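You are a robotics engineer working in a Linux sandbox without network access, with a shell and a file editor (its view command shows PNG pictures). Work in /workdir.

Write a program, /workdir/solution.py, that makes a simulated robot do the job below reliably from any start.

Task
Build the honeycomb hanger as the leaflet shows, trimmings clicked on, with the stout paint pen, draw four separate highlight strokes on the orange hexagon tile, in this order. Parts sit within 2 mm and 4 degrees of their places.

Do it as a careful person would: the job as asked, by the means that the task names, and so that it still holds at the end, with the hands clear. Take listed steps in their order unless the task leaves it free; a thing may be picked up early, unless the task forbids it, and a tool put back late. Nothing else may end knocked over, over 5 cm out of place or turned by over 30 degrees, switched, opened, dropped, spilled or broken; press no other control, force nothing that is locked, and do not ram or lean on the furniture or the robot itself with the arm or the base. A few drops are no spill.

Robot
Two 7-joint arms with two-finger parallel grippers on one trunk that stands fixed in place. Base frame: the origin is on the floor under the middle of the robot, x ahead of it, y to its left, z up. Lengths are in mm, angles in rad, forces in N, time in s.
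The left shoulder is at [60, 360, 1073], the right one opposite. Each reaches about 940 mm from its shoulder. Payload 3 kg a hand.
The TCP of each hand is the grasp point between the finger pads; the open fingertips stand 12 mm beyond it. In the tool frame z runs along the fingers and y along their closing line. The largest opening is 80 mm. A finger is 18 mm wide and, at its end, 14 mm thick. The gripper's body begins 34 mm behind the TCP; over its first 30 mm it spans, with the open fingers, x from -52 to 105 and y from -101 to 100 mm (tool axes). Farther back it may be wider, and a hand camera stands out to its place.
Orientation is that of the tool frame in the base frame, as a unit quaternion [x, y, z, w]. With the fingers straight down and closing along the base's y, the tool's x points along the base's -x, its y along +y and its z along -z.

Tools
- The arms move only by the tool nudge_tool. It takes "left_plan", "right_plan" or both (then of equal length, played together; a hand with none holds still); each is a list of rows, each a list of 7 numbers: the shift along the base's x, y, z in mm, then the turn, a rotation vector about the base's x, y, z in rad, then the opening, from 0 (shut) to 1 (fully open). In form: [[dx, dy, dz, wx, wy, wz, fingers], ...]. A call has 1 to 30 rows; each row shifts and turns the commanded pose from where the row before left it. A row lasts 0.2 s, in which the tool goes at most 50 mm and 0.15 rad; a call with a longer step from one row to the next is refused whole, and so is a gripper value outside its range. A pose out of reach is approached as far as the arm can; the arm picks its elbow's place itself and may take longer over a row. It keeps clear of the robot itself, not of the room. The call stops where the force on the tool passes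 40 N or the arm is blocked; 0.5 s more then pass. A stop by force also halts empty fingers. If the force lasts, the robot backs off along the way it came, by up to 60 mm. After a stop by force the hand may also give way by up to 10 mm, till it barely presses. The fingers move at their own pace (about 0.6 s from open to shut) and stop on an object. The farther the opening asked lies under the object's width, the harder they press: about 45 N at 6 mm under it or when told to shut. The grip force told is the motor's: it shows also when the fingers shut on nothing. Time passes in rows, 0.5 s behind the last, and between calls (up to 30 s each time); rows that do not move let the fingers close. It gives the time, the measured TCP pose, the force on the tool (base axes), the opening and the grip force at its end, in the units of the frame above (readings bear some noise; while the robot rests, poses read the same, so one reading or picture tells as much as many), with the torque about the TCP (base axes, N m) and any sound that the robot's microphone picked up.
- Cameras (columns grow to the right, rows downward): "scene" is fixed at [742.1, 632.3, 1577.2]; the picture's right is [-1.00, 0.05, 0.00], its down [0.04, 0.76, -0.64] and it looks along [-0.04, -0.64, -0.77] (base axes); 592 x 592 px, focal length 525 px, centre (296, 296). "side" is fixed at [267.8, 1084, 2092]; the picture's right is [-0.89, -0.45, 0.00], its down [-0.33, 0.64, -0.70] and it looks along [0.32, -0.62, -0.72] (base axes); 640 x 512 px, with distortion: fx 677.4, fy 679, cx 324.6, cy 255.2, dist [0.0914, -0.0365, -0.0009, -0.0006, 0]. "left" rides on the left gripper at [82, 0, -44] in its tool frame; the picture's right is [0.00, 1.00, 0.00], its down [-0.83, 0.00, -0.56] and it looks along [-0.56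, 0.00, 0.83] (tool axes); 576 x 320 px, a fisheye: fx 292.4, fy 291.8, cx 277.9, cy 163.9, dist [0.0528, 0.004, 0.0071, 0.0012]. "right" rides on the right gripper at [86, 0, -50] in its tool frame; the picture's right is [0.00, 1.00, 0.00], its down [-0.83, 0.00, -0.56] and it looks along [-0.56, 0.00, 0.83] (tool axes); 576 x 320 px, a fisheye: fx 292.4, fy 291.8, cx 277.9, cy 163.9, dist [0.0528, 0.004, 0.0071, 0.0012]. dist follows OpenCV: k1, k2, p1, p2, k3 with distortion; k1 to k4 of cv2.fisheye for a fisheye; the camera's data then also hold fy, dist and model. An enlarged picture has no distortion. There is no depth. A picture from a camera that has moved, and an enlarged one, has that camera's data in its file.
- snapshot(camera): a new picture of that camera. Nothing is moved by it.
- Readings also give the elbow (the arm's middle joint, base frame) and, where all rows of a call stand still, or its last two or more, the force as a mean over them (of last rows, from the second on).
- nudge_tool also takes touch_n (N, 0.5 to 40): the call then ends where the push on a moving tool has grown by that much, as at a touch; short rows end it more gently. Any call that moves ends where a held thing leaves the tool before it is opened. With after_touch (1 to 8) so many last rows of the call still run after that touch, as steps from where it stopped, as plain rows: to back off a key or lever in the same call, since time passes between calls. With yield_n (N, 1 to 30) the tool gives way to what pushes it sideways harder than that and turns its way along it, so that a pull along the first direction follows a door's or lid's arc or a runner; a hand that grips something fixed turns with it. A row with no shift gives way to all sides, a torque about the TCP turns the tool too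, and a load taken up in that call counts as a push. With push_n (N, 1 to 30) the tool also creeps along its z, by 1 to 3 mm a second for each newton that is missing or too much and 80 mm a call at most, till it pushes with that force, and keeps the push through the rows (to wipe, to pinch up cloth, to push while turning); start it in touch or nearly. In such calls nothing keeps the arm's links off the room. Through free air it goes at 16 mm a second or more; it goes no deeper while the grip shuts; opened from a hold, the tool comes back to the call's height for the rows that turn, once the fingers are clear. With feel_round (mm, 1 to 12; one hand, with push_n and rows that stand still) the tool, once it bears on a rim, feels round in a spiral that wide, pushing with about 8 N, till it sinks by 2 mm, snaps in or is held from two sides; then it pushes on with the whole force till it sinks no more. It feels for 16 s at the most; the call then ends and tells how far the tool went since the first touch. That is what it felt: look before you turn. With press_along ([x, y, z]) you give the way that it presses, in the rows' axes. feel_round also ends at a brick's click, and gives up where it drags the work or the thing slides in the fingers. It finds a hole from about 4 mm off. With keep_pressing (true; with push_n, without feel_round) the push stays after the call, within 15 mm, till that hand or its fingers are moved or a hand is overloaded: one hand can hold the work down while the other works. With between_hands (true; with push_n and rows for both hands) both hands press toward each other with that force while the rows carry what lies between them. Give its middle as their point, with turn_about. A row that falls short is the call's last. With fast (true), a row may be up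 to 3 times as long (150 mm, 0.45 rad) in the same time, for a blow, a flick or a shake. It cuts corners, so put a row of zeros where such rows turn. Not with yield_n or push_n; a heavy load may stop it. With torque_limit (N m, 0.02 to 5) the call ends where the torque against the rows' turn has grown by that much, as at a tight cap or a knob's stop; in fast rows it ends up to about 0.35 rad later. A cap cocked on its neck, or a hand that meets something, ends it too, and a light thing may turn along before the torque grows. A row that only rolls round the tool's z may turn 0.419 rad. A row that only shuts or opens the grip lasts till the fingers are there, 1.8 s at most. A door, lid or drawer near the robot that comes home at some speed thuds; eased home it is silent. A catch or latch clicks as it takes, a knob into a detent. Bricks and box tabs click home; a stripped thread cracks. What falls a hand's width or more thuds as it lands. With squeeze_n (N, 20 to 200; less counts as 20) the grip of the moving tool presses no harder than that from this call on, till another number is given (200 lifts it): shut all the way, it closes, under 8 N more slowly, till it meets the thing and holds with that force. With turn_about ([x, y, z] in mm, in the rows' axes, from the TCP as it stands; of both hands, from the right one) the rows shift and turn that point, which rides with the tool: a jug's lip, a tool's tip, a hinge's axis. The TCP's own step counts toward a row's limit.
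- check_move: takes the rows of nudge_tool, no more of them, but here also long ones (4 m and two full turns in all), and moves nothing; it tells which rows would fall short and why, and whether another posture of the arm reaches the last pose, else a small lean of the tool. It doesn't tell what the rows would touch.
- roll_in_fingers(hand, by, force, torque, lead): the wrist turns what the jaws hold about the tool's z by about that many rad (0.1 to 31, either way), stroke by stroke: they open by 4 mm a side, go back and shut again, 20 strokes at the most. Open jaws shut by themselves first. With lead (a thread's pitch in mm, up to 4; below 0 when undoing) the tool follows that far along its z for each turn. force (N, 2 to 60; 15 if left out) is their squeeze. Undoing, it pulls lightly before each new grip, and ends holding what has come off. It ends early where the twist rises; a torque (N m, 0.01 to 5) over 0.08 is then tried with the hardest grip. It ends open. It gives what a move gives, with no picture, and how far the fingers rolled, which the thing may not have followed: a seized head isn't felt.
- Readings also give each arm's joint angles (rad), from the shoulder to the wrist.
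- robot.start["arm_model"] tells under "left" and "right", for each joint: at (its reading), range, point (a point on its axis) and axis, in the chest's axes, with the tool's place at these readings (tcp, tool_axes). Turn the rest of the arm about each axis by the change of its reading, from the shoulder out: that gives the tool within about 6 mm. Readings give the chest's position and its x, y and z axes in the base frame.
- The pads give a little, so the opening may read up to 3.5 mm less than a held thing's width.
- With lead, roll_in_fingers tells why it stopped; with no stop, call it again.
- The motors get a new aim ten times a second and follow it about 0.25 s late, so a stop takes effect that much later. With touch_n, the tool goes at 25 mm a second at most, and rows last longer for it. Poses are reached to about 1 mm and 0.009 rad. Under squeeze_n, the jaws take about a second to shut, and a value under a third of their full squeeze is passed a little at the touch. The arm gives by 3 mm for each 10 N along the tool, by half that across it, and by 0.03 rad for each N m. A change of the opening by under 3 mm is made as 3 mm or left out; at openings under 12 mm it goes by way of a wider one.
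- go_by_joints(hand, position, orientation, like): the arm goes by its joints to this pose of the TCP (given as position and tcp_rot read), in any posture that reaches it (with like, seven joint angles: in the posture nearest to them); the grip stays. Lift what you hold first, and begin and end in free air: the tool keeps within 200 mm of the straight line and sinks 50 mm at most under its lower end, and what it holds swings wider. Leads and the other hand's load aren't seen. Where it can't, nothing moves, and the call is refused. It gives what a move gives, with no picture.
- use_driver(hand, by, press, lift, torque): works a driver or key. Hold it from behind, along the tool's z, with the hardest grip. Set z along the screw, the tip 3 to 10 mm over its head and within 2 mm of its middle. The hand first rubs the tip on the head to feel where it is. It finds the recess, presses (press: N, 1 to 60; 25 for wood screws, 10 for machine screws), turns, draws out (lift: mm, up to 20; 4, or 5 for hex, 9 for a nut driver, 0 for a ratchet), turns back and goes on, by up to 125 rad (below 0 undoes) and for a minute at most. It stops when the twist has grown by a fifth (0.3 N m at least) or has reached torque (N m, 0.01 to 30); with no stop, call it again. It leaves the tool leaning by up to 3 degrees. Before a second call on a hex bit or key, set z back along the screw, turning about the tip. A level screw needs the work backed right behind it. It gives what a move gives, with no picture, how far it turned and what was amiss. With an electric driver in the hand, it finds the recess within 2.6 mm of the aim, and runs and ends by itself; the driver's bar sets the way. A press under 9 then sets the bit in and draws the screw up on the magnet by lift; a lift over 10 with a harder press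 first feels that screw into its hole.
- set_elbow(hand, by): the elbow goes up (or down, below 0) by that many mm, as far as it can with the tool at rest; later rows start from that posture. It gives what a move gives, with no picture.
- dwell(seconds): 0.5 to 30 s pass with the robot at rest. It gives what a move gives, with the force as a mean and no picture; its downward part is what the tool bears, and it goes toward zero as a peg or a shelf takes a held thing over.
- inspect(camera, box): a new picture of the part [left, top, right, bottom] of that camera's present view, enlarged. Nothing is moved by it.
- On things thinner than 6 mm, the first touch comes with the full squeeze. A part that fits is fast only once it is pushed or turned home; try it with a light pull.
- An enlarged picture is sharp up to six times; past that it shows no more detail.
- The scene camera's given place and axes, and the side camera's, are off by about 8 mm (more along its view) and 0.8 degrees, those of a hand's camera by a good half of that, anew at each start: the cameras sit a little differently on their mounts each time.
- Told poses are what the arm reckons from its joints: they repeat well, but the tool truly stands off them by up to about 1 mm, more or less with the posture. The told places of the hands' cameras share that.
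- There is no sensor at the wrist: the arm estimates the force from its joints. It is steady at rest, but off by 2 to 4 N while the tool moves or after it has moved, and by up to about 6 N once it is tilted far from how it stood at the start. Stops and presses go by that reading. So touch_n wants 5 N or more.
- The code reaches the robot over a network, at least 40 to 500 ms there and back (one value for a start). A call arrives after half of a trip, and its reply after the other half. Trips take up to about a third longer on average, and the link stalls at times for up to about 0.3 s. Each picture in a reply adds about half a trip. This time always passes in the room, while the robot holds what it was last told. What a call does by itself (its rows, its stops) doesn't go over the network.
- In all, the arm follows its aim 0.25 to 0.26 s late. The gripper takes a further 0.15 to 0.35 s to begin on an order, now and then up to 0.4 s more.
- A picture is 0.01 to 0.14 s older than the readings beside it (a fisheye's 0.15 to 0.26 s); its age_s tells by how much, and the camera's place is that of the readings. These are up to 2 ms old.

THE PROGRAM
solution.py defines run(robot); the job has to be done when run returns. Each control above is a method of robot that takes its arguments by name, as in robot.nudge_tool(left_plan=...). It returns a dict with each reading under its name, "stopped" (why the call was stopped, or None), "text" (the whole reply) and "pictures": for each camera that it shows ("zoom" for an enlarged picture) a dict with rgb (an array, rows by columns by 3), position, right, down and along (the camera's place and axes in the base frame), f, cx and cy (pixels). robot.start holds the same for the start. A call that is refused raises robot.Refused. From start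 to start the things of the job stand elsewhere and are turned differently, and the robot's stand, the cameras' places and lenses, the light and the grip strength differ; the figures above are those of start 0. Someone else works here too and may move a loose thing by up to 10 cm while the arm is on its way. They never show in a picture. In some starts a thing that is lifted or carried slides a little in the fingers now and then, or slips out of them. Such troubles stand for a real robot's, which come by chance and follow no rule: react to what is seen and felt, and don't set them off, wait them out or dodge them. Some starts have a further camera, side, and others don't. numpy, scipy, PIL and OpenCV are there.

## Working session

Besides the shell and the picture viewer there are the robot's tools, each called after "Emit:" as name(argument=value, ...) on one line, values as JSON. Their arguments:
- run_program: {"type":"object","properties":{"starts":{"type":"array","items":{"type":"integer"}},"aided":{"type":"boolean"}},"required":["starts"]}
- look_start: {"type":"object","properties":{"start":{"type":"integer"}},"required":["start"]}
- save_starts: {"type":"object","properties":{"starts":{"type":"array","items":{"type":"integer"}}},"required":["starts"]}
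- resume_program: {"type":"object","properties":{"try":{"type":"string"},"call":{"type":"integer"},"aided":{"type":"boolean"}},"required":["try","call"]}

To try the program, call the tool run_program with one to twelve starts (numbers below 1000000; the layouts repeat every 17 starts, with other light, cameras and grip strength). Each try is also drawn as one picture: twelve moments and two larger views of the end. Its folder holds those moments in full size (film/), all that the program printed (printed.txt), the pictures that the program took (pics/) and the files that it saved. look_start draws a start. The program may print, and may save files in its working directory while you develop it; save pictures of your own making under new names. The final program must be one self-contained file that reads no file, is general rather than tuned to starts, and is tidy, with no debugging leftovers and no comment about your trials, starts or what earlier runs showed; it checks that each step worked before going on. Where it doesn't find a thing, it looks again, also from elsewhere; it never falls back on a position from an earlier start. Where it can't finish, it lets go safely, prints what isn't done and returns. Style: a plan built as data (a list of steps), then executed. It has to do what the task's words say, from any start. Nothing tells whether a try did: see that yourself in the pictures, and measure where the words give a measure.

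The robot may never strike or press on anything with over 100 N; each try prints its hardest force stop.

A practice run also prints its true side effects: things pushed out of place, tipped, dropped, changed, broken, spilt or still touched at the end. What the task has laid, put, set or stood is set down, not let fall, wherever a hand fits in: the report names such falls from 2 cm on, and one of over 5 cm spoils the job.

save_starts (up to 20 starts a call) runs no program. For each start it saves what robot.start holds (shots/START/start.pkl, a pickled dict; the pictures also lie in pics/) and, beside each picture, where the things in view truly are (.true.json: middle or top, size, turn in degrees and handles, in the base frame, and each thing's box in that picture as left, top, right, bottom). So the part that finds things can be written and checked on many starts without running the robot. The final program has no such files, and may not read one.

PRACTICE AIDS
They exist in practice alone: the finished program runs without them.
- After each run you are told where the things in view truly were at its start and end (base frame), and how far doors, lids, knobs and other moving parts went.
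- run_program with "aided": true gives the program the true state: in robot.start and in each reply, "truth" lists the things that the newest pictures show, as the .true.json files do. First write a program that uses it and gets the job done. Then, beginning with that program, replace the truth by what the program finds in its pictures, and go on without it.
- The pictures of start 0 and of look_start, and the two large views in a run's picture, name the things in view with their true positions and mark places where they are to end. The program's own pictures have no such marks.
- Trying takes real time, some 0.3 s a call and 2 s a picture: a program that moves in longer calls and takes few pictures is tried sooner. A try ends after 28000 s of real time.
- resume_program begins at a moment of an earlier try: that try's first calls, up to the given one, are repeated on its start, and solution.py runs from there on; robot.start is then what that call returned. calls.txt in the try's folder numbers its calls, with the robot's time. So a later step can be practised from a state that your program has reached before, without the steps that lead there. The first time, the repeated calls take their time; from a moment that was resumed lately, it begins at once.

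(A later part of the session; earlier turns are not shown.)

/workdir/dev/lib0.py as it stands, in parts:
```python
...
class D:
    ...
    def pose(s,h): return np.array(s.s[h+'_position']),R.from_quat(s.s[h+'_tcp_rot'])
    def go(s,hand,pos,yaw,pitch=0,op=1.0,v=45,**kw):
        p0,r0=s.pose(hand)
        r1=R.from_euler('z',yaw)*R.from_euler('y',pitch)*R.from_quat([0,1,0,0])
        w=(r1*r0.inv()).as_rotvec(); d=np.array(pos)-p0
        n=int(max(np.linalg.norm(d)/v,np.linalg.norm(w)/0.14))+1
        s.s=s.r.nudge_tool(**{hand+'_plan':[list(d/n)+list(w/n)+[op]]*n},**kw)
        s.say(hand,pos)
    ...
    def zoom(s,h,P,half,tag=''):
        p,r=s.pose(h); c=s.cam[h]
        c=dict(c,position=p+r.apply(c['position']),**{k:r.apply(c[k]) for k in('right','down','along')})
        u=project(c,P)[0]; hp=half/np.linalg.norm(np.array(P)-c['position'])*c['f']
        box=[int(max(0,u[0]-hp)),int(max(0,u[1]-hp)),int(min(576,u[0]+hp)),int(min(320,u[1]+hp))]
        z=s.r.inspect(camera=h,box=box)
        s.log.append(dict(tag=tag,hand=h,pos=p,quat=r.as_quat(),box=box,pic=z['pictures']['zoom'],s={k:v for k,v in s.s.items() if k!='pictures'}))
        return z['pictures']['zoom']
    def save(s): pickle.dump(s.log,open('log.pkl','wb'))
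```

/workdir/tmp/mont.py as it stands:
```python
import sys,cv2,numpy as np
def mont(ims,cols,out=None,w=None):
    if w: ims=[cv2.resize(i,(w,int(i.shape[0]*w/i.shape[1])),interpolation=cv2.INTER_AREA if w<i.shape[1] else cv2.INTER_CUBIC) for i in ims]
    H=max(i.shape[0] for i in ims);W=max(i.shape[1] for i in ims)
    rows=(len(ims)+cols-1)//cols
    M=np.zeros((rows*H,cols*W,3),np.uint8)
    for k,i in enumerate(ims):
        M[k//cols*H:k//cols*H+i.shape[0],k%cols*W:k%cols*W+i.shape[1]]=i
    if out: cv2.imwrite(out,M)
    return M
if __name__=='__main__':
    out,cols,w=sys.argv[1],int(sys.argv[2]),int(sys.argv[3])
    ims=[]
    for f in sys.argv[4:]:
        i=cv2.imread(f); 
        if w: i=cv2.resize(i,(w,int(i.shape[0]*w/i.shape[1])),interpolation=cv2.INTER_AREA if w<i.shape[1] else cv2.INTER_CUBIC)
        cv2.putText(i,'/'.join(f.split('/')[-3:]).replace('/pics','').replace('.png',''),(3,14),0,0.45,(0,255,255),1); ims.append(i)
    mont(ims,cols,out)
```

View /workdir/tmp/a.png

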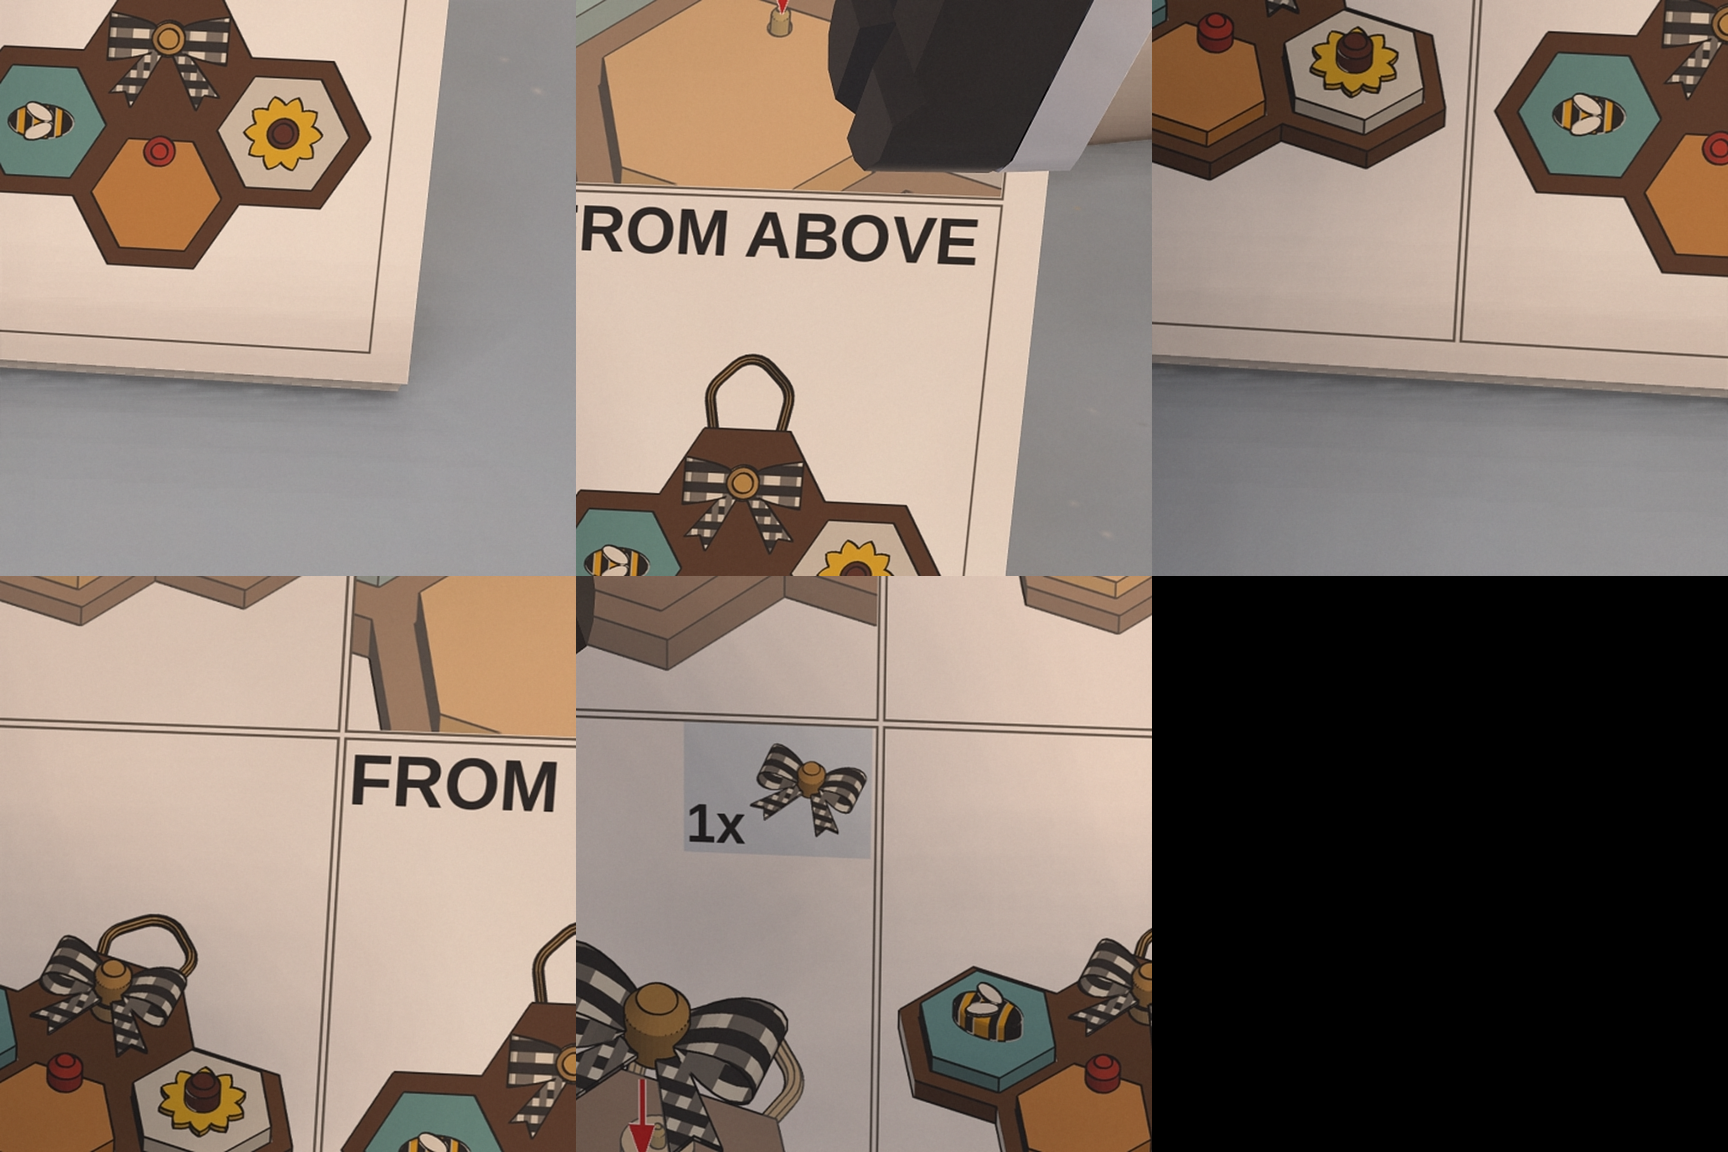

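View /workdir/tmp/b.png

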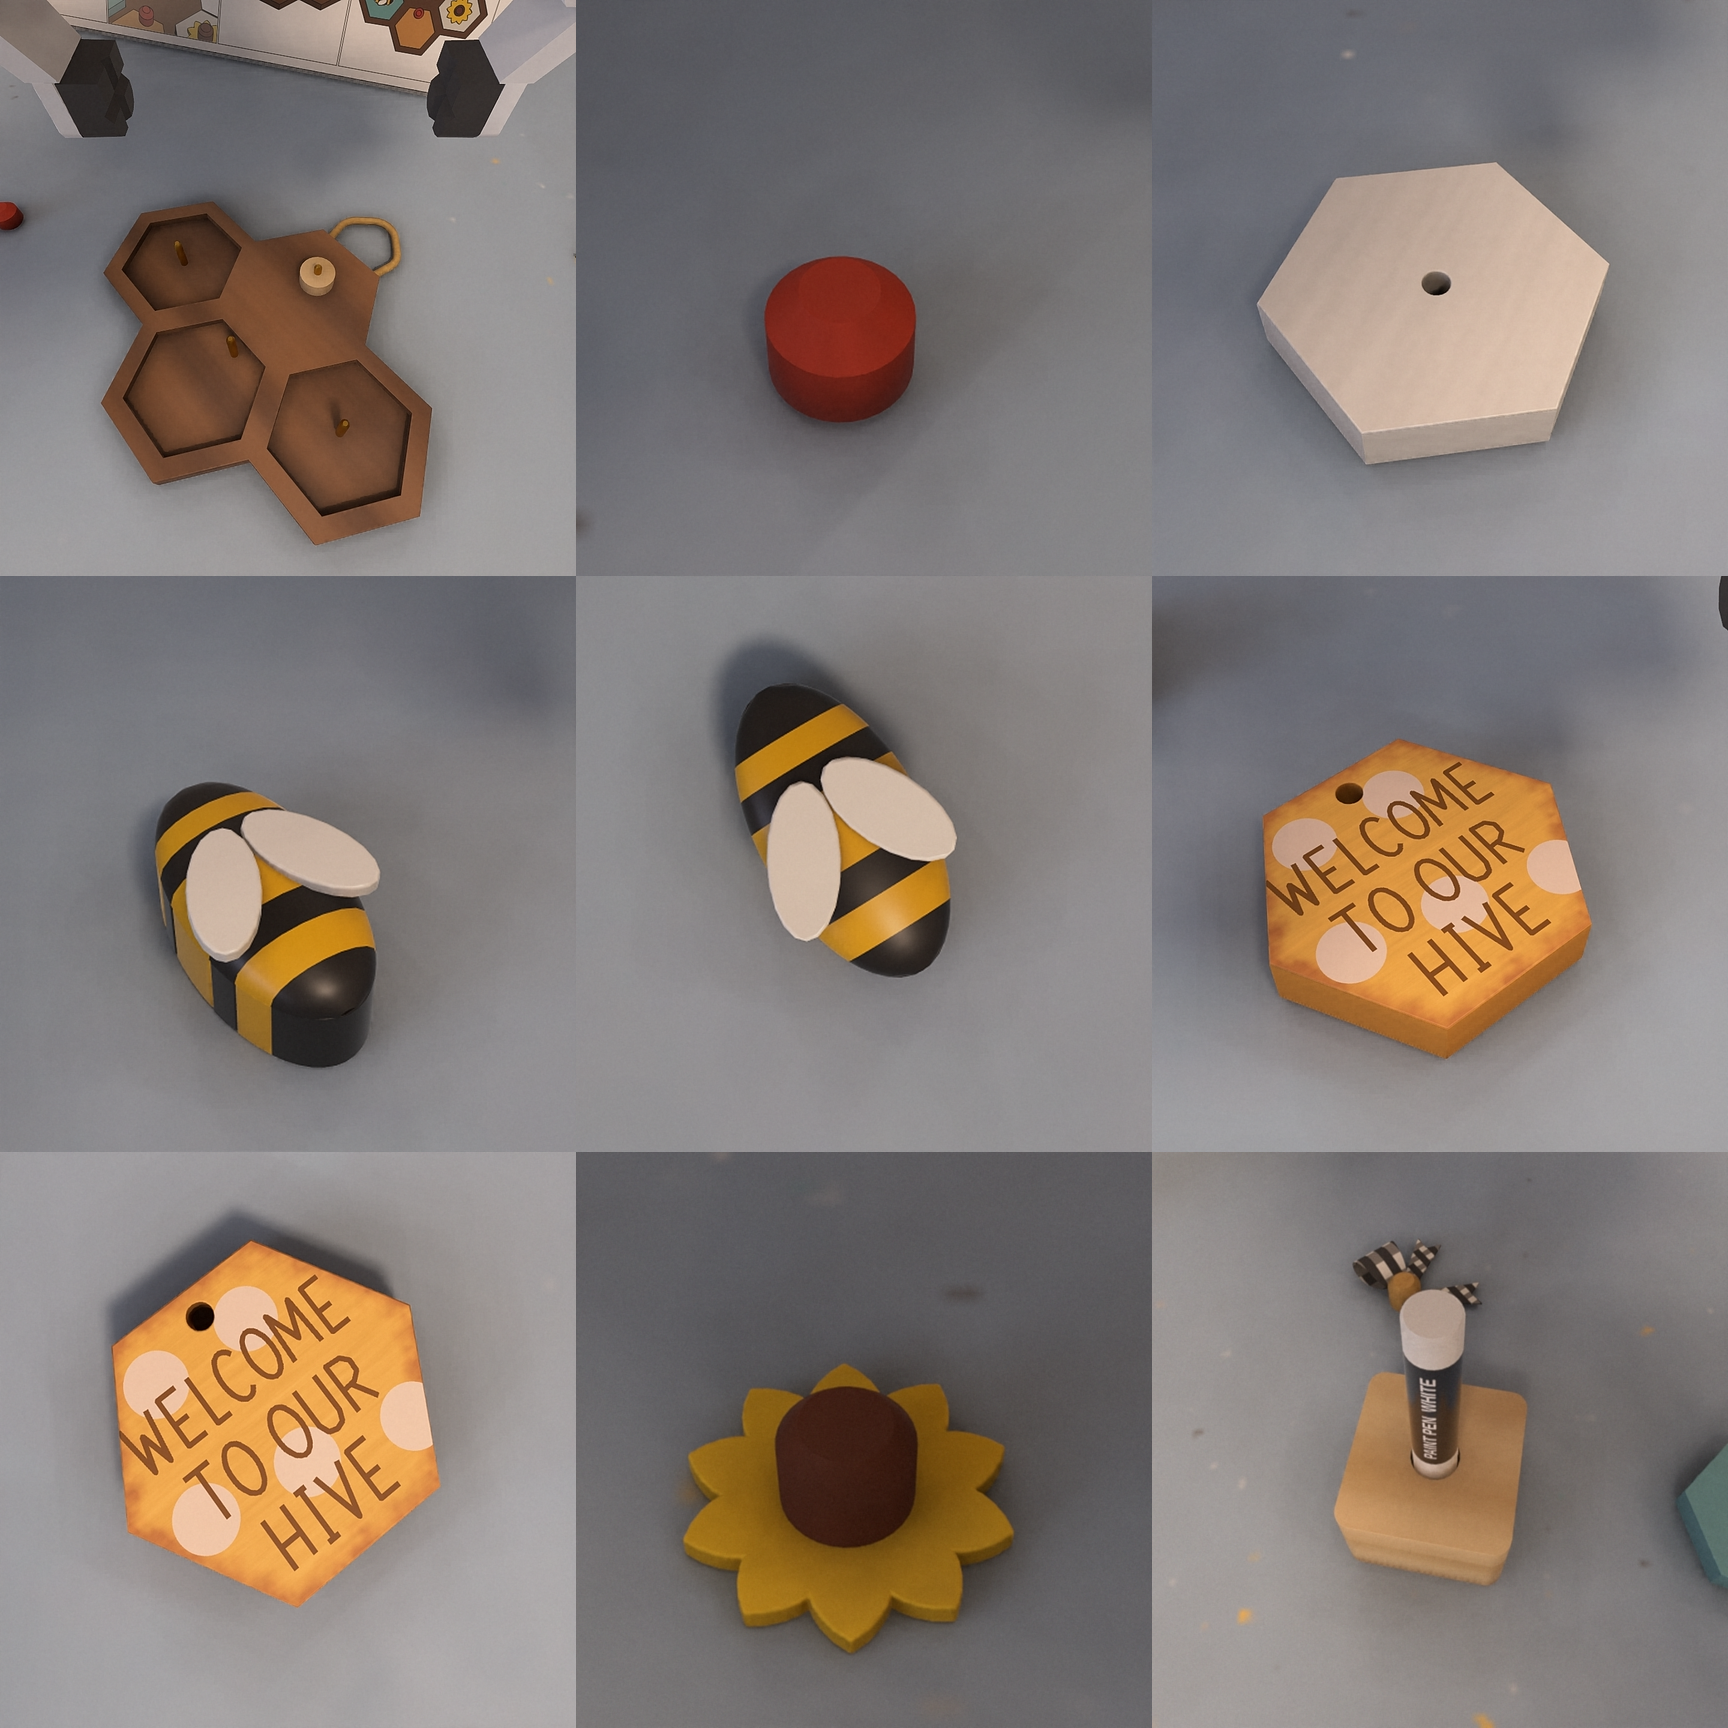

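```bash
cd /workdir; cat > tmp/reach.py <<'E'
import json,pickle,glob,numpy as np
L={}
for s in range(17):
    T={}
    for f in glob.glob(f'shots/{s}/pics/*.true.json'):
        for t in json.load(open(f))['things']: T[t['name']]=t
    L[s]=T
pickle.dump(L,open('tmp/layouts.pkl','wb'))
S={'L':np.array([60,360]),'R':np.array([60,-360])}
def dd(p): return '%3d/%3d'%tuple(np.linalg.norm(np.array(p[:2])-S[k]) for k in 'LR')
print('    cells: orange  teal    white   boss   | parts: orange white  teal    bead    flower  bee     bow     pen')
for s,T in L.items():
    f=T['honeycomb frame']; a=np.radians(f['yaw']); M=np.array([[np.cos(a),-np.sin(a)],[np.sin(a),np.cos(a)]])
    c=[np.array(f['centre'][:2])+M@np.array(q) for q in ([0,-52],[-58,-18],[58,-18],[0,30])]
    print('%2d'%s,'     ',*[dd(x) for x in c],'|    ',*[dd(T[n]['centre']) for n in ('orange hexagon tile','white hexagon tile','teal hexagon tile','red bead','small sunflower','resin bee','gingham bow','stout paint pen')])
d=pickle.load(open('shots/0/start.pkl','rb'))
for h in ('left','right'):
    m=d['arm_model'][h]; P=np.array(m['point'])
    print(np.linalg.norm(P[3]-P[0]),np.linalg.norm(P[4]-P[3]),np.linalg.norm(P[6]-P[4]),np.linalg.norm(P[6]-m['tcp']))
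E
python3 tmp/reach.py
```

```text
    cells: orange  teal    white   boss   | parts: orange white  teal    bead    flower  bee     bow     pen
 0       741/802 797/865 750/752 816/820 |     618/876 798/1032 1106/754 797/954 911/774 676/977 1103/869 1024/760
 1       717/736 713/791 779/748 784/813 |     638/889 701/1006 885/590 679/857 920/747 772/971 810/680 1008/757
 2       819/770 830/830 874/773 895/842 |     694/1029 581/740 670/661 708/940 655/852 625/904 778/637 948/728
 3       826/770 821/820 888/788 893/848 |     660/797 855/980 937/708 699/651 860/606 767/624 1010/794 1062/762
 4       781/830 714/801 824/897 755/876 |     851/1089 666/947 776/718 725/1114 915/849 745/1035 699/633 890/644
 5       841/757 845/813 899/767 914/833 |     716/971 780/851 951/643 823/949 787/612 652/699 737/651 1078/806
 6       770/839 775/895 828/849 842/914 |     796/1013 626/742 710/713 707/946 916/708 864/1135 775/680 998/727
 7       882/899 894/858 820/877 820/818 |     618/946 561/752 848/672 637/713 674/619 666/873 886/627 1018/774
 8       844/780 840/830 906/798 912/858 |     694/956 718/884 922/605 572/719 712/614 688/707 1114/726 1011/712
 9       724/725 693/760 791/763 767/807 |     561/811 698/1004 1095/791 697/884 802/574 581/907 1049/870 917/697
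10       797/773 834/749 729/734 761/692 |     756/1042 749/923 925/592 646/852 988/734 647/810 948/880 1038/732
11       806/892 741/864 854/959 787/939 |     648/1031 630/735 868/589 624/827 767/783 745/993 960/831 1057/799
12       908/798 844/742 926/858 851/805 |     764/1012 762/930 949/713 694/590 754/582 563/811 635/785 1061/768
13       695/833 761/882 676/769 751/816 |     712/1013 603/979 960/854 610/879 935/613 750/969 828/713 930/712
14       880/976 850/912 847/994 798/918 |     691/987 577/894 945/778 658/720 772/750 618/849 857/626 943/621
15       823/884 890/933 797/820 873/868 |     696/911 712/706 922/613 598/774 792/649 794/1040 712/600 973/718
16       791/805 724/770 828/872 756/844 |     767/977 597/853 1054/725 695/901 820/725 774/680 992/856 858/665
326.6457714405622 392.75119350550676 138.55125405423072 100.0
326.60982838855296 392.8121943117347 138.4582608586429 100.0
```

```bash
cd /workdir; cat dev/lib0.py > solution.py; cat >> solution.py <<'E'
def run(robot):
    d=D(robot); T=d.T
    f=T['honeycomb frame']; c=np.array(f['centre']); a=np.radians(f['yaw']); M=R.from_euler('z',a)
    cells=[c+M.apply(q) for q in ([0,-52,0],[-58,-18,0],[58,-18,0],[0,25,5])]
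    d.go('right',[450,-400,1050],0)
    d.go('left',[740,60,950],0)
    for yaw,h,pitch in ((-1.6,130,0),(-0.8,200,0),(0,110,0),(0,100,-0.4),(0.8,150,0),(1.5,130,0),(1.5,150,0.3),(0,150,0),(-1.5,120,0),(-2.6,150,0)):
        d.go('left',c+[0,0,h],yaw,pitch)
        d.zoom('left',c,125,'frame')
        for k,q in enumerate(cells): d.zoom('left',q,48,'cell%d'%k)
    d.go('left',[620,100,860],-1.0)
    d.go('left',[620,100,860],0)
    for op in (1,0.7,0.4,0.2,0):
        d.go('left',[620,100,860],0,op=op); d.s=robot.nudge_tool(left_plan=[[0,0,0,0,0,0,op]]*3)
        d.zoom('left',d.pose('left')[0]+[0,0,-5],60,'fingers')
    d.save()
E
```

```text
(no output)
```

Emit:
run_program(starts=[1], aided=true)

```text
start 1: the program ran to its end; ended at 54 s after 79 calls; force stops 0; side effects: none; picture: runs/005_start1/film.png
truly, at the start (base frame, mm): honeycomb frame middle [743.0, 27.0, 753.0], turned -82.0 degrees; teal hexagon tile middle [648.0, -302.0, 747.0], turned 93.0 degrees; orange hexagon tile middle [692.0, 266.0, 747.0], turned 164.0 degrees; white hexagon tile middle [761.0, 362.0, 747.0], turned 64.0 degrees; red bead middle [718.0, 190.0, 747.0], turned -65.0 degrees; small sunflower middle [790.0, -200.0, 747.0], turned 29.0 degrees; gingham bow middle [702.0, -134.0, 748.0], turned 16.0 degrees; resin bee middle [823.0, 241.0, 747.0], turned 120.0 degrees; stout paint pen middle [816.0, -307.0, 811.0], turned -78.0 degrees; pen stand middle [816.0, -308.0, 763.0], turned -78.0 degrees
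truly, at the end (base frame, mm): honeycomb frame middle [743.0, 27.0, 753.0], turned -82.0 degrees; teal hexagon tile middle [648.0, -302.0, 747.0], turned 93.0 degrees; orange hexagon tile middle [692.0, 266.0, 747.0], turned 164.0 degrees; white hexagon tile middle [761.0, 362.0, 747.0], turned 64.0 degrees; red bead middle [718.0, 190.0, 747.0], turned -65.0 degrees; small sunflower middle [790.0, -200.0, 747.0], turned 29.0 degrees; gingham bow middle [702.0, -134.0, 748.0], turned 16.0 degrees; resin bee middle [823.0, 241.0, 747.0], turned 120.0 degrees; stout paint pen middle [816.0, -307.0, 811.0], turned -78.0 degrees; leaflet middle [990.0, -26.0, 873.0], turned -90.0 degrees
right [ 450 -400 1050] [449.4, -400.5, 1049.8] [0.0, 1.0, 0.002, 0.002] F [0.9, 0.9, -0.5] gap 79.9 0.0 None
left [740  60 950] [739.5, 60.4, 950.3] [0.0, 1.0, 0.001, -0.001] F [0.2, 2.9, -3.2] gap 79.9 0.1 None
left [743.  27. 883.] [743.4, 26.4, 882.6] [0.717, 0.697, -0.002, -0.001] F [-0.2, -1.6, 2.4] gap 79.9 0.0 None
left [743.  27. 953.] [742.6, 27.2, 952.9] [0.388, 0.922, 0.0, 0.003] F [-0.2, -0.7, -2.6] gap 79.9 0.1 None
left [743.  27. 863.] [743.5, 26.8, 863.5] [0.002, 1.0, -0.001, -0.004] F [-0.2, -1.1, -1.2] gap 79.9 0.2 None
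left [743.  27. 853.] [742.3, 27.4, 852.0] [0.0, 0.98, 0.001, 0.2] F [1.5, -0.9, 0.6] gap 79.9 0.0 None
left [743.  27. 903.] [743.8, 26.1, 903.0] [-0.39, 0.921, 0.003, 0.001] F [-1.2, 0.2, -1.2] gap 79.9 0.1 None
left [743.  27. 883.] [742.6, 27.3, 884.0] [-0.681, 0.732, -0.001, -0.001] F [0.5, 0.7, -1.1] gap 79.9 0.1 None
left [743.  27. 903.] [742.9, 27.0, 902.9] [-0.674, 0.723, -0.104, -0.109] F [-0.1, -0.3, 0.3] gap 79.9 0.1 None
left [743.  27. 903.] [743.0, 27.0, 902.5] [0.003, 1.0, 0.001, 0.002] F [2.3, -1.5, 0.2] gap 79.9 0.0 None
left [743.  27. 873.] [742.9, 26.8, 873.0] [0.677, 0.736, 0.001, 0.001] F [1.5, 0.7, 1.0] gap 79.9 0.1 None
left [743.  27. 903.] [743.2, 27.5, 903.5] [0.964, 0.266, 0.001, 0.0] F [0.2, -1.0, -2.4] gap 79.9 0.2 None
left [620 100 860] [619.1, 99.8, 859.9] [0.478, 0.878, -0.002, 0.001] F [1.2, -1.2, -1.3] gap 79.9 0.1 None
left [620 100 860] [620.0, 98.7, 859.5] [0.004, 1.0, -0.001, -0.001] F [-1.2, -0.4, -2.0] gap 79.9 0.1 None
left [620 100 860] [620.0, 100.5, 861.1] [-0.003, 1.0, -0.002, -0.001] F [0.3, 0.2, -0.9] gap 79.9 0.0 None
left [620 100 860] [620.2, 100.4, 859.9] [0.003, 1.0, 0.003, 0.002] F [-0.2, -1.5, -0.6] gap 56.2 0.0 None
left [620 100 860] [619.6, 99.5, 860.0] [-0.002, 1.0, -0.002, -0.001] F [0.9, 0.7, -0.5] gap 32.0 0.0 None
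left [620 100 860] [620.8, 99.9, 859.9] [-0.002, 1.0, -0.002, -0.001] F [-0.1, -1.2, 0.3] gap 15.8 0.1 None
left [620 100 860] [619.3, 100.4, 859.9] [0.003, 1.0, 0.003, 0.001] F [1.6, -1.3, -3.3] gap 0.0 25.1 None
```

```bash
cd /workdir; python3 - <<'E'
import cv2,sys,pickle
sys.path.insert(0,'tmp')
from mont import mont
L=pickle.load(open('runs/005_start1/log.pkl','rb'))
ims=[l['pic']['rgb'][...,::-1] for l in L]
mont([ims[i] for i in (10,11,14,50,52,54)],3,'tmp/a.png')
for i in (10,11,14,50,52,54): print(L[i]['box'],{k:v for k,v in L[i]['pic'].items() if k in('f','cx','cy','position')},L[i]['pos'])
E
```

```text
[78, 0, 477, 320] {'position': array([658.3,  27.6, 914.9]), 'f': 329.5, 'cx': 288.6, 'cy': 294.6} [743.5  26.8 863.5]
[179, 0, 349, 134] {'position': array([658.3,  27.9, 914.9]), 'f': 877.6, 'cx': 337.4, 'cy': 613.2} [743.5  26.8 863.5]
[210, 95, 356, 242] {'position': array([658.3,  28. , 914.9]), 'f': 1100.0, 'cx': 267.2, 'cy': 269.1} [743.5  26.8 863.5]
[106, 107, 448, 320] {'position': array([534.5, 100.5, 912.1]), 'f': 405.4, 'cx': 289.6, 'cy': 200.2} [619.9 100.5 860.9]
[106, 107, 448, 320] {'position': array([534.2,  99.7, 911.1]), 'f': 405.4, 'cx': 289.6, 'cy': 200.2} [619.6  99.5 860. ]
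[105, 107, 448, 320] {'position': array([533.6, 100.8, 910.7]), 'f': 403.9, 'cx': 290.7, 'cy': 200.4} [619.3 100.4 859.8]
```

View /workdir/tmp/a.png

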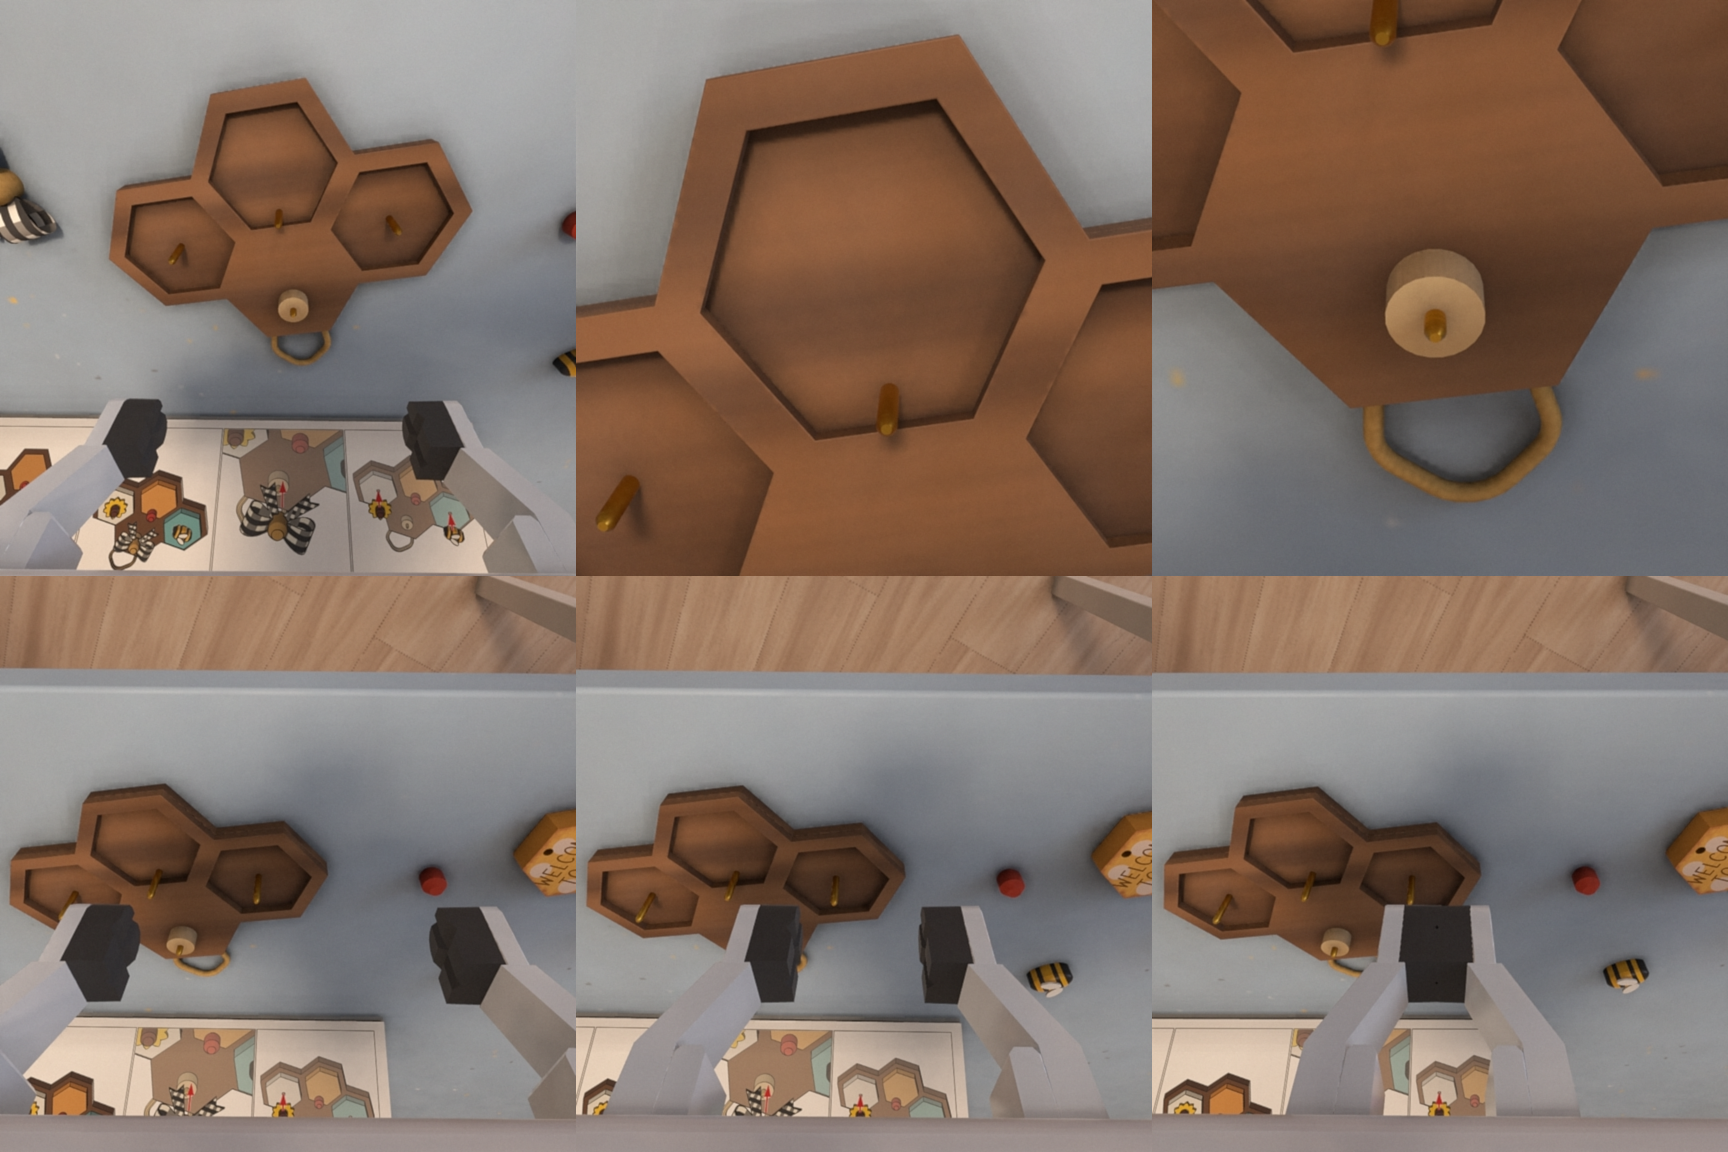

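```bash
cd /workdir; cat > dev/efit.py <<'E'
import numpy as np, cv2, pickle
from scipy.spatial.transform import Rotation as R
from scipy.ndimage import map_coordinates
from scipy.optimize import least_squares
class V:
    def __init__(s,l):
        p=l['pic']; s.rgb=p['rgb']; s.img=cv2.GaussianBlur(np.log(p['rgb'].astype(np.float32)+20),(0,0),0.8)
        s.C=np.array(p['position']); s.A=np.array([p['right'],p['down'],p['along']]).T
        u,_,vt=np.linalg.svd(s.A); s.A=u@vt
        s.f,s.c=p['f'],np.array([p['cx'],p['cy']]); s.tp=l['pos']; s.tr=R.from_quat(l['quat']).as_matrix(); s.tag=l['tag']; s.l=l
    def cam(s,cal):
        return s.C+s.tr@cal[:3], s.tr@R.from_rotvec(cal[3:6]).as_matrix()@s.tr.T@s.A
    def proj(s,P,cal):
        C,A=s.cam(cal); q=(P-C)@A
        return s.c-0.5+s.f*q[...,:2]/q[...,2:]
    def back(s,uv,z,cal):
        C,A=s.cam(cal); uv=np.atleast_2d(uv)
        d=np.c_[(uv-s.c+0.5)/s.f,np.ones(len(uv))]@A.T
        return C+d*((z-C[2])/d[:,2:])
def search(v,uv,n,W,thr=0.02):
    k=np.arange(-W-1,W+2); t=n[:,::-1]*[1,-1]
    pts=uv[:,None,None]+k[None,:,None,None]*n[:,None,None]+np.array([-2,-1,0,1,2])[None,None,:,None]*t[:,None,None]
    pts=pts.astype(np.float32)
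    I=cv2.remap(v.img,pts[...,0].reshape(len(uv),-1),pts[...,1].reshape(len(uv),-1),cv2.INTER_LINEAR,borderMode=cv2.BORDER_REPLICATE).reshape(len(uv),len(k),5,3).mean(2)
    g=np.linalg.norm(I[:,2:]-I[:,:-2],axis=-1)/2
    s=np.sqrt(g)*np.exp(-0.5*(k[1:-1]/(0.8*W))**2)
    pk=(g[:,1:-1]>=g[:,:-2])&(g[:,1:-1]>=g[:,2:])
    j=np.argmax(s[:,1:-1]*pk,1)+1; i=np.arange(len(uv))
    a,b,c=g[i,j-1],g[i,j],g[i,j+1]
    off=k[1:-1][j]+np.clip(0.5*(a-c)/np.minimum(a-2*b+c,-1e-9),-1,1)
    ok=(b>thr)&pk[i,j-1]&(uv>W+2).all(1)&(uv<575-W-2).all(1)
    return off,ok
def seg(a,b,n,m=0.08):
    a,b=np.array(a,float),np.array(b,float); t=np.linspace(m,1-m,n)[:,None]
    return np.c_[a+(b-a)*t,np.tile((b-a)/np.linalg.norm(b-a),(n,1))]
def circ(c,r,n,a0=0,a1=2*np.pi):
    a=np.linspace(a0,a1,n,endpoint=False)+(a1-a0)/n/2
    return np.c_[c[0]+r*np.cos(a),c[1]+r*np.sin(a),np.full(n,c[2]),-np.sin(a),np.cos(a),np.zeros(n)]
def hexa(c,ap,z):
    a=np.arange(7)*np.pi/3; r=ap/np.cos(np.pi/6)
    return np.c_[c[0]+r*np.cos(a),c[1]+r*np.sin(a),np.full(7,z)]
def limbs(c,r,z0,z1,C,n):
    d=C[:2]-c[:2]; D=np.linalg.norm(d); a=np.arctan2(d[1],d[0]); b=np.arccos(r/D)
    return np.vstack([seg([c[0]+r*np.cos(t),c[1]+r*np.sin(t),z0],[c[0]+r*np.cos(t),c[1]+r*np.sin(t),z1],n,0) for t in (a+b,a-b)])
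def fit(model,x0,views,Ws,scale=None,prior=None,verbose=True,thr=0.02,fs=0.7):
    """model(x,i,view)->(N x 6 world edge points, cal)"""
    x=np.array(x0,float)
    for W in Ws:
        obs=[]
        for i,v in enumerate(views):
            E,cal,use=model(x,i,v); uv=v.proj(E[:,:3],cal); t=v.proj(E[:,:3]+0.1*E[:,3:],cal)-uv
            t/=np.linalg.norm(t,axis=1)[:,None]; n=t[:,::-1]*[1,-1]
            w=max(3,int(W*v.f/np.linalg.norm(E[:,:3].mean(0)-v.C)))
            off,ok=search(v,uv,n,w,thr); ok&=use
            obs.append((ok,(uv+off[:,None]*n)[ok],n[ok]))
        def res(x):
            r=[]
            for i,v in enumerate(views):
                E,cal,_=model(x,i,v); ok,q,n=obs[i]
                r.append(((v.proj(E[ok,:3],cal)-q)*n).sum(1))
            if prior: r.append(prior(x))
            return np.concatenate(r)
        o=least_squares(res,x,loss='cauchy',f_scale=max(fs,W*0.7),x_scale='jac',max_nfev=8); x=o.x
        if verbose: print('W',W,'n',len(o.fun),'med',np.median(abs(o.fun)).round(3))
    return x,obs
def draw(v,E,cal,use=None,up=1):
    im=cv2.resize(v.rgb[...,::-1],None,fx=up,fy=up,interpolation=cv2.INTER_CUBIC).copy()
    for k,u in enumerate(v.proj(E[:,:3],cal)):
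        if use is None or use[k]: cv2.circle(im,tuple(np.round(((u+.5)*up-.5)*16).astype(int).tolist()),14,(0,255,0),-1,cv2.LINE_AA,4)
    return im
E
python3 - <<'E'
import sys; sys.path.insert(0,'dev')
from efit import *
L=pickle.load(open('runs/005_start1/log.pkl','rb'))
v=V(L[10]); z=np.zeros(6)
M=R.from_euler('z',-82,degrees=True)
def loc(uv,h): return M.inv().apply(v.back(np.array(uv,float),740+h,z)-[743,27,740]).round(1)
print(loc([[211,95],[304,79],[345,153],[437,145],[471,211],[427,275],[357,287],[331,330],[270,338],[228,299],[168,304],[109,259],[116,191],[191,182]],10))
print(loc([[226,113],[297,103],[336,163],[313,222],[242,229],[209,180]],10))
print(loc([[293,306]],19),loc([[279,211],[390,218],[181,246]],4))
E
```

```text
[[ 21.4 -80.7  10. ]
 [-18.7 -80.7  10. ]
 [-34.3 -49.1  10. ]
 [-76.6 -46.5  10. ]
 [-97.3 -11.7  10. ]
 [-78.2  24.1  10. ]
 [-37.8  26.6  10. ]
 [-20.1  57.6  10. ]
 [ 20.3  58.7  10. ]
 [ 40.2  24.1  10. ]
 [ 77.6  22.4  10. ]
 [ 99.7 -12.2  10. ]
 [ 79.4 -47.8  10. ]
 [ 41.1 -46.6  10. ]]
[[ 16.7 -73.2  10. ]
 [-14.7 -72.5  10. ]
 [-29.9 -45.3  10. ]
 [-16.  -17.5  10. ]
 [ 21.7 -19.   10. ]
 [ 32.1 -46.3  10. ]]
[[ 1.  28.5 19. ]] [[  1.2 -23.9   4. ]
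 [-57.6 -11.4   4. ]
 [ 59.6 -11.6   4. ]]
```

```bash
cd /workdir; cat > tmp/fitframe.py <<'E'
import sys; sys.path.insert(0,'dev'); sys.path.insert(0,'tmp')
from efit import *
from mont import mont
np.set_printoptions(precision=2,suppress=True,linewidth=200)
L=pickle.load(open('runs/005_start1/log.pkl','rb'))
views=[V(l) for l in L[:50]]
names='pitch outer pocket top floor pegr pegtop oy bossr bosstop bossy bpegtop'.split()
g0=[67,36,28.7,10,5,2,24,22,8,19,7,26]
def frame(g,C):
    pitch,ao,ap,zt,zf,pr,pt,oy,br,bt,by,bpt=g
    cs=[np.array(c) for c in ([0,-pitch/2],[-pitch*.866025,0],[pitch*.866025,0],[0,pitch/2])]
    E=[];U=[]
    for k,c in enumerate(cs):
        H=hexa(c,ao,zt)
        for j in range(6):
            e=seg(H[j],H[j+1],8,0.15); nrm=np.array([e[0,4],-e[0,3]])
            m=(H[j]+H[j+1])[:2]/2
            if any(np.linalg.norm(m-o)<45 for i,o in enumerate(cs) if i!=k): continue
            E.append(e);U.append(np.ones(8,bool))
            e=e.copy(); e[:,2]=0; E.append(e); U.append(np.full(8,(C[:2]-m)@nrm>0.35*C[2]))
        if k<3:
            H=hexa(c,ap,zt)
            for j in range(6): E.append(seg(H[j],H[j+1],8,0.15));U.append(np.ones(8,bool))
            q=c+([0,oy] if k==0 else 0)
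            E.append(limbs(q,pr,9,19,C,5));U.append(np.full(10,np.linalg.norm(C[:2]-q)>0.4*C[2]))
        else:
            q=c+[0,by]
            E.append(circ([*q,bt],br,24));U.append(np.ones(24,bool))
    return np.vstack(E),np.concatenate(U)
def model(x,i,v):
    cal=x[:6]; Rm=R.from_euler('z',x[9]).as_matrix(); t=x[6:9]+x[22+3*(i//5):25+3*(i//5)]
    C,_=v.cam(cal); E,U=frame(x[10:22],(C-t)@Rm)
    return np.c_[E[:,:3]@Rm.T+t,E[:,3:]@Rm.T],cal,U
x0=np.r_[np.zeros(6),743-12,27-2,740,np.radians(-82),g0,np.zeros(30)]
x0[:3]=[-3,0,7]
pr=lambda x:np.r_[x[22:]*3,(x[10:22]-g0)*0.01]
import time;t=time.time()
x,obs=fit(model,x0,views[::5] and views,[4,3,2,1,0.7,0.5],prior=pr)
print(time.time()-t)
print('cal',x[:3],np.degrees(x[3:6]),'pose',x[6:9],np.degrees(x[9])); print(dict(zip(names,x[10:22].round(2)))); print(x[22:].reshape(-1,3))
v=views[10]; print('told cam in tool',v.tr.T@(v.C-v.tp))
mont([draw(views[i],*model(x,i,views[i])) for i in (0,1,14,17,22,33)],3,'tmp/a.png')
pickle.dump(x,open('tmp/x1.pkl','wb'))
E
python3 tmp/fitframe.py
```

```text
W 4 n 5631 med 2.303Traceback (most recent call last):
  File "/workdir/tmp/fitframe.py", line 38, in <module>
    x,obs=fit(model,x0,views[::5] and views,[4,3,2,1,0.7,0.5],prior=pr)
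          ~~~^^^^^^^^^^^^^^^^^^^^^^^^^^^^^^^^^^^^^^^^^^^^^^^^^^^^^^^^^^
  File "/workdir/dev/efit.py", line 63, in fit
    o=least_squares(res,x,loss='cauchy',f_scale=max(fs,W*0.7),x_scale='jac',max_nfev=8); x=o.x
    return func(*args, **kwargs)
    result = trf(vector_fun.fun, vector_fun.jac, x0, f0, J0, lb, ub, ftol, xtol,
                 gtol, max_nfev, x_scale, loss_function, tr_solver,
                 tr_options.copy(), verbose, callback=callback_wrapped)
    return trf_no_bounds(
        fun, jac, x0, f0, J0, ftol, xtol, gtol, max_nfev, x_scale,
        loss_function, tr_solver, tr_options, verbose, callback=callback)
    f_new = fun(x_new)
    self._update_fun()
    ~~~~~~~~~~~~~~~~^^
    self.f = self.fun_wrapped(xp_copy(self.x))
             ~~~~~~~~~~~~~~~~^^^^^^^^^^^^^^^^^
    return np.atleast_1d(self.fun(x))
                         ~~~~~~~~^^^
    return self.f(x, *self.args, **self.kwargs)
           ~~~~~~^^^^^^^^^^^^^^^^^^^^^^^^^^^^^^
  File "/workdir/dev/efit.py", line 60, in res
    r.append(((v.proj(E[ok,:3],cal)-q)*n).sum(1))
                      ~^^^^^^^
IndexError: boolean index did not match indexed array along axis 0; size of axis is 294 but size of corresponding boolean axis is 422
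```

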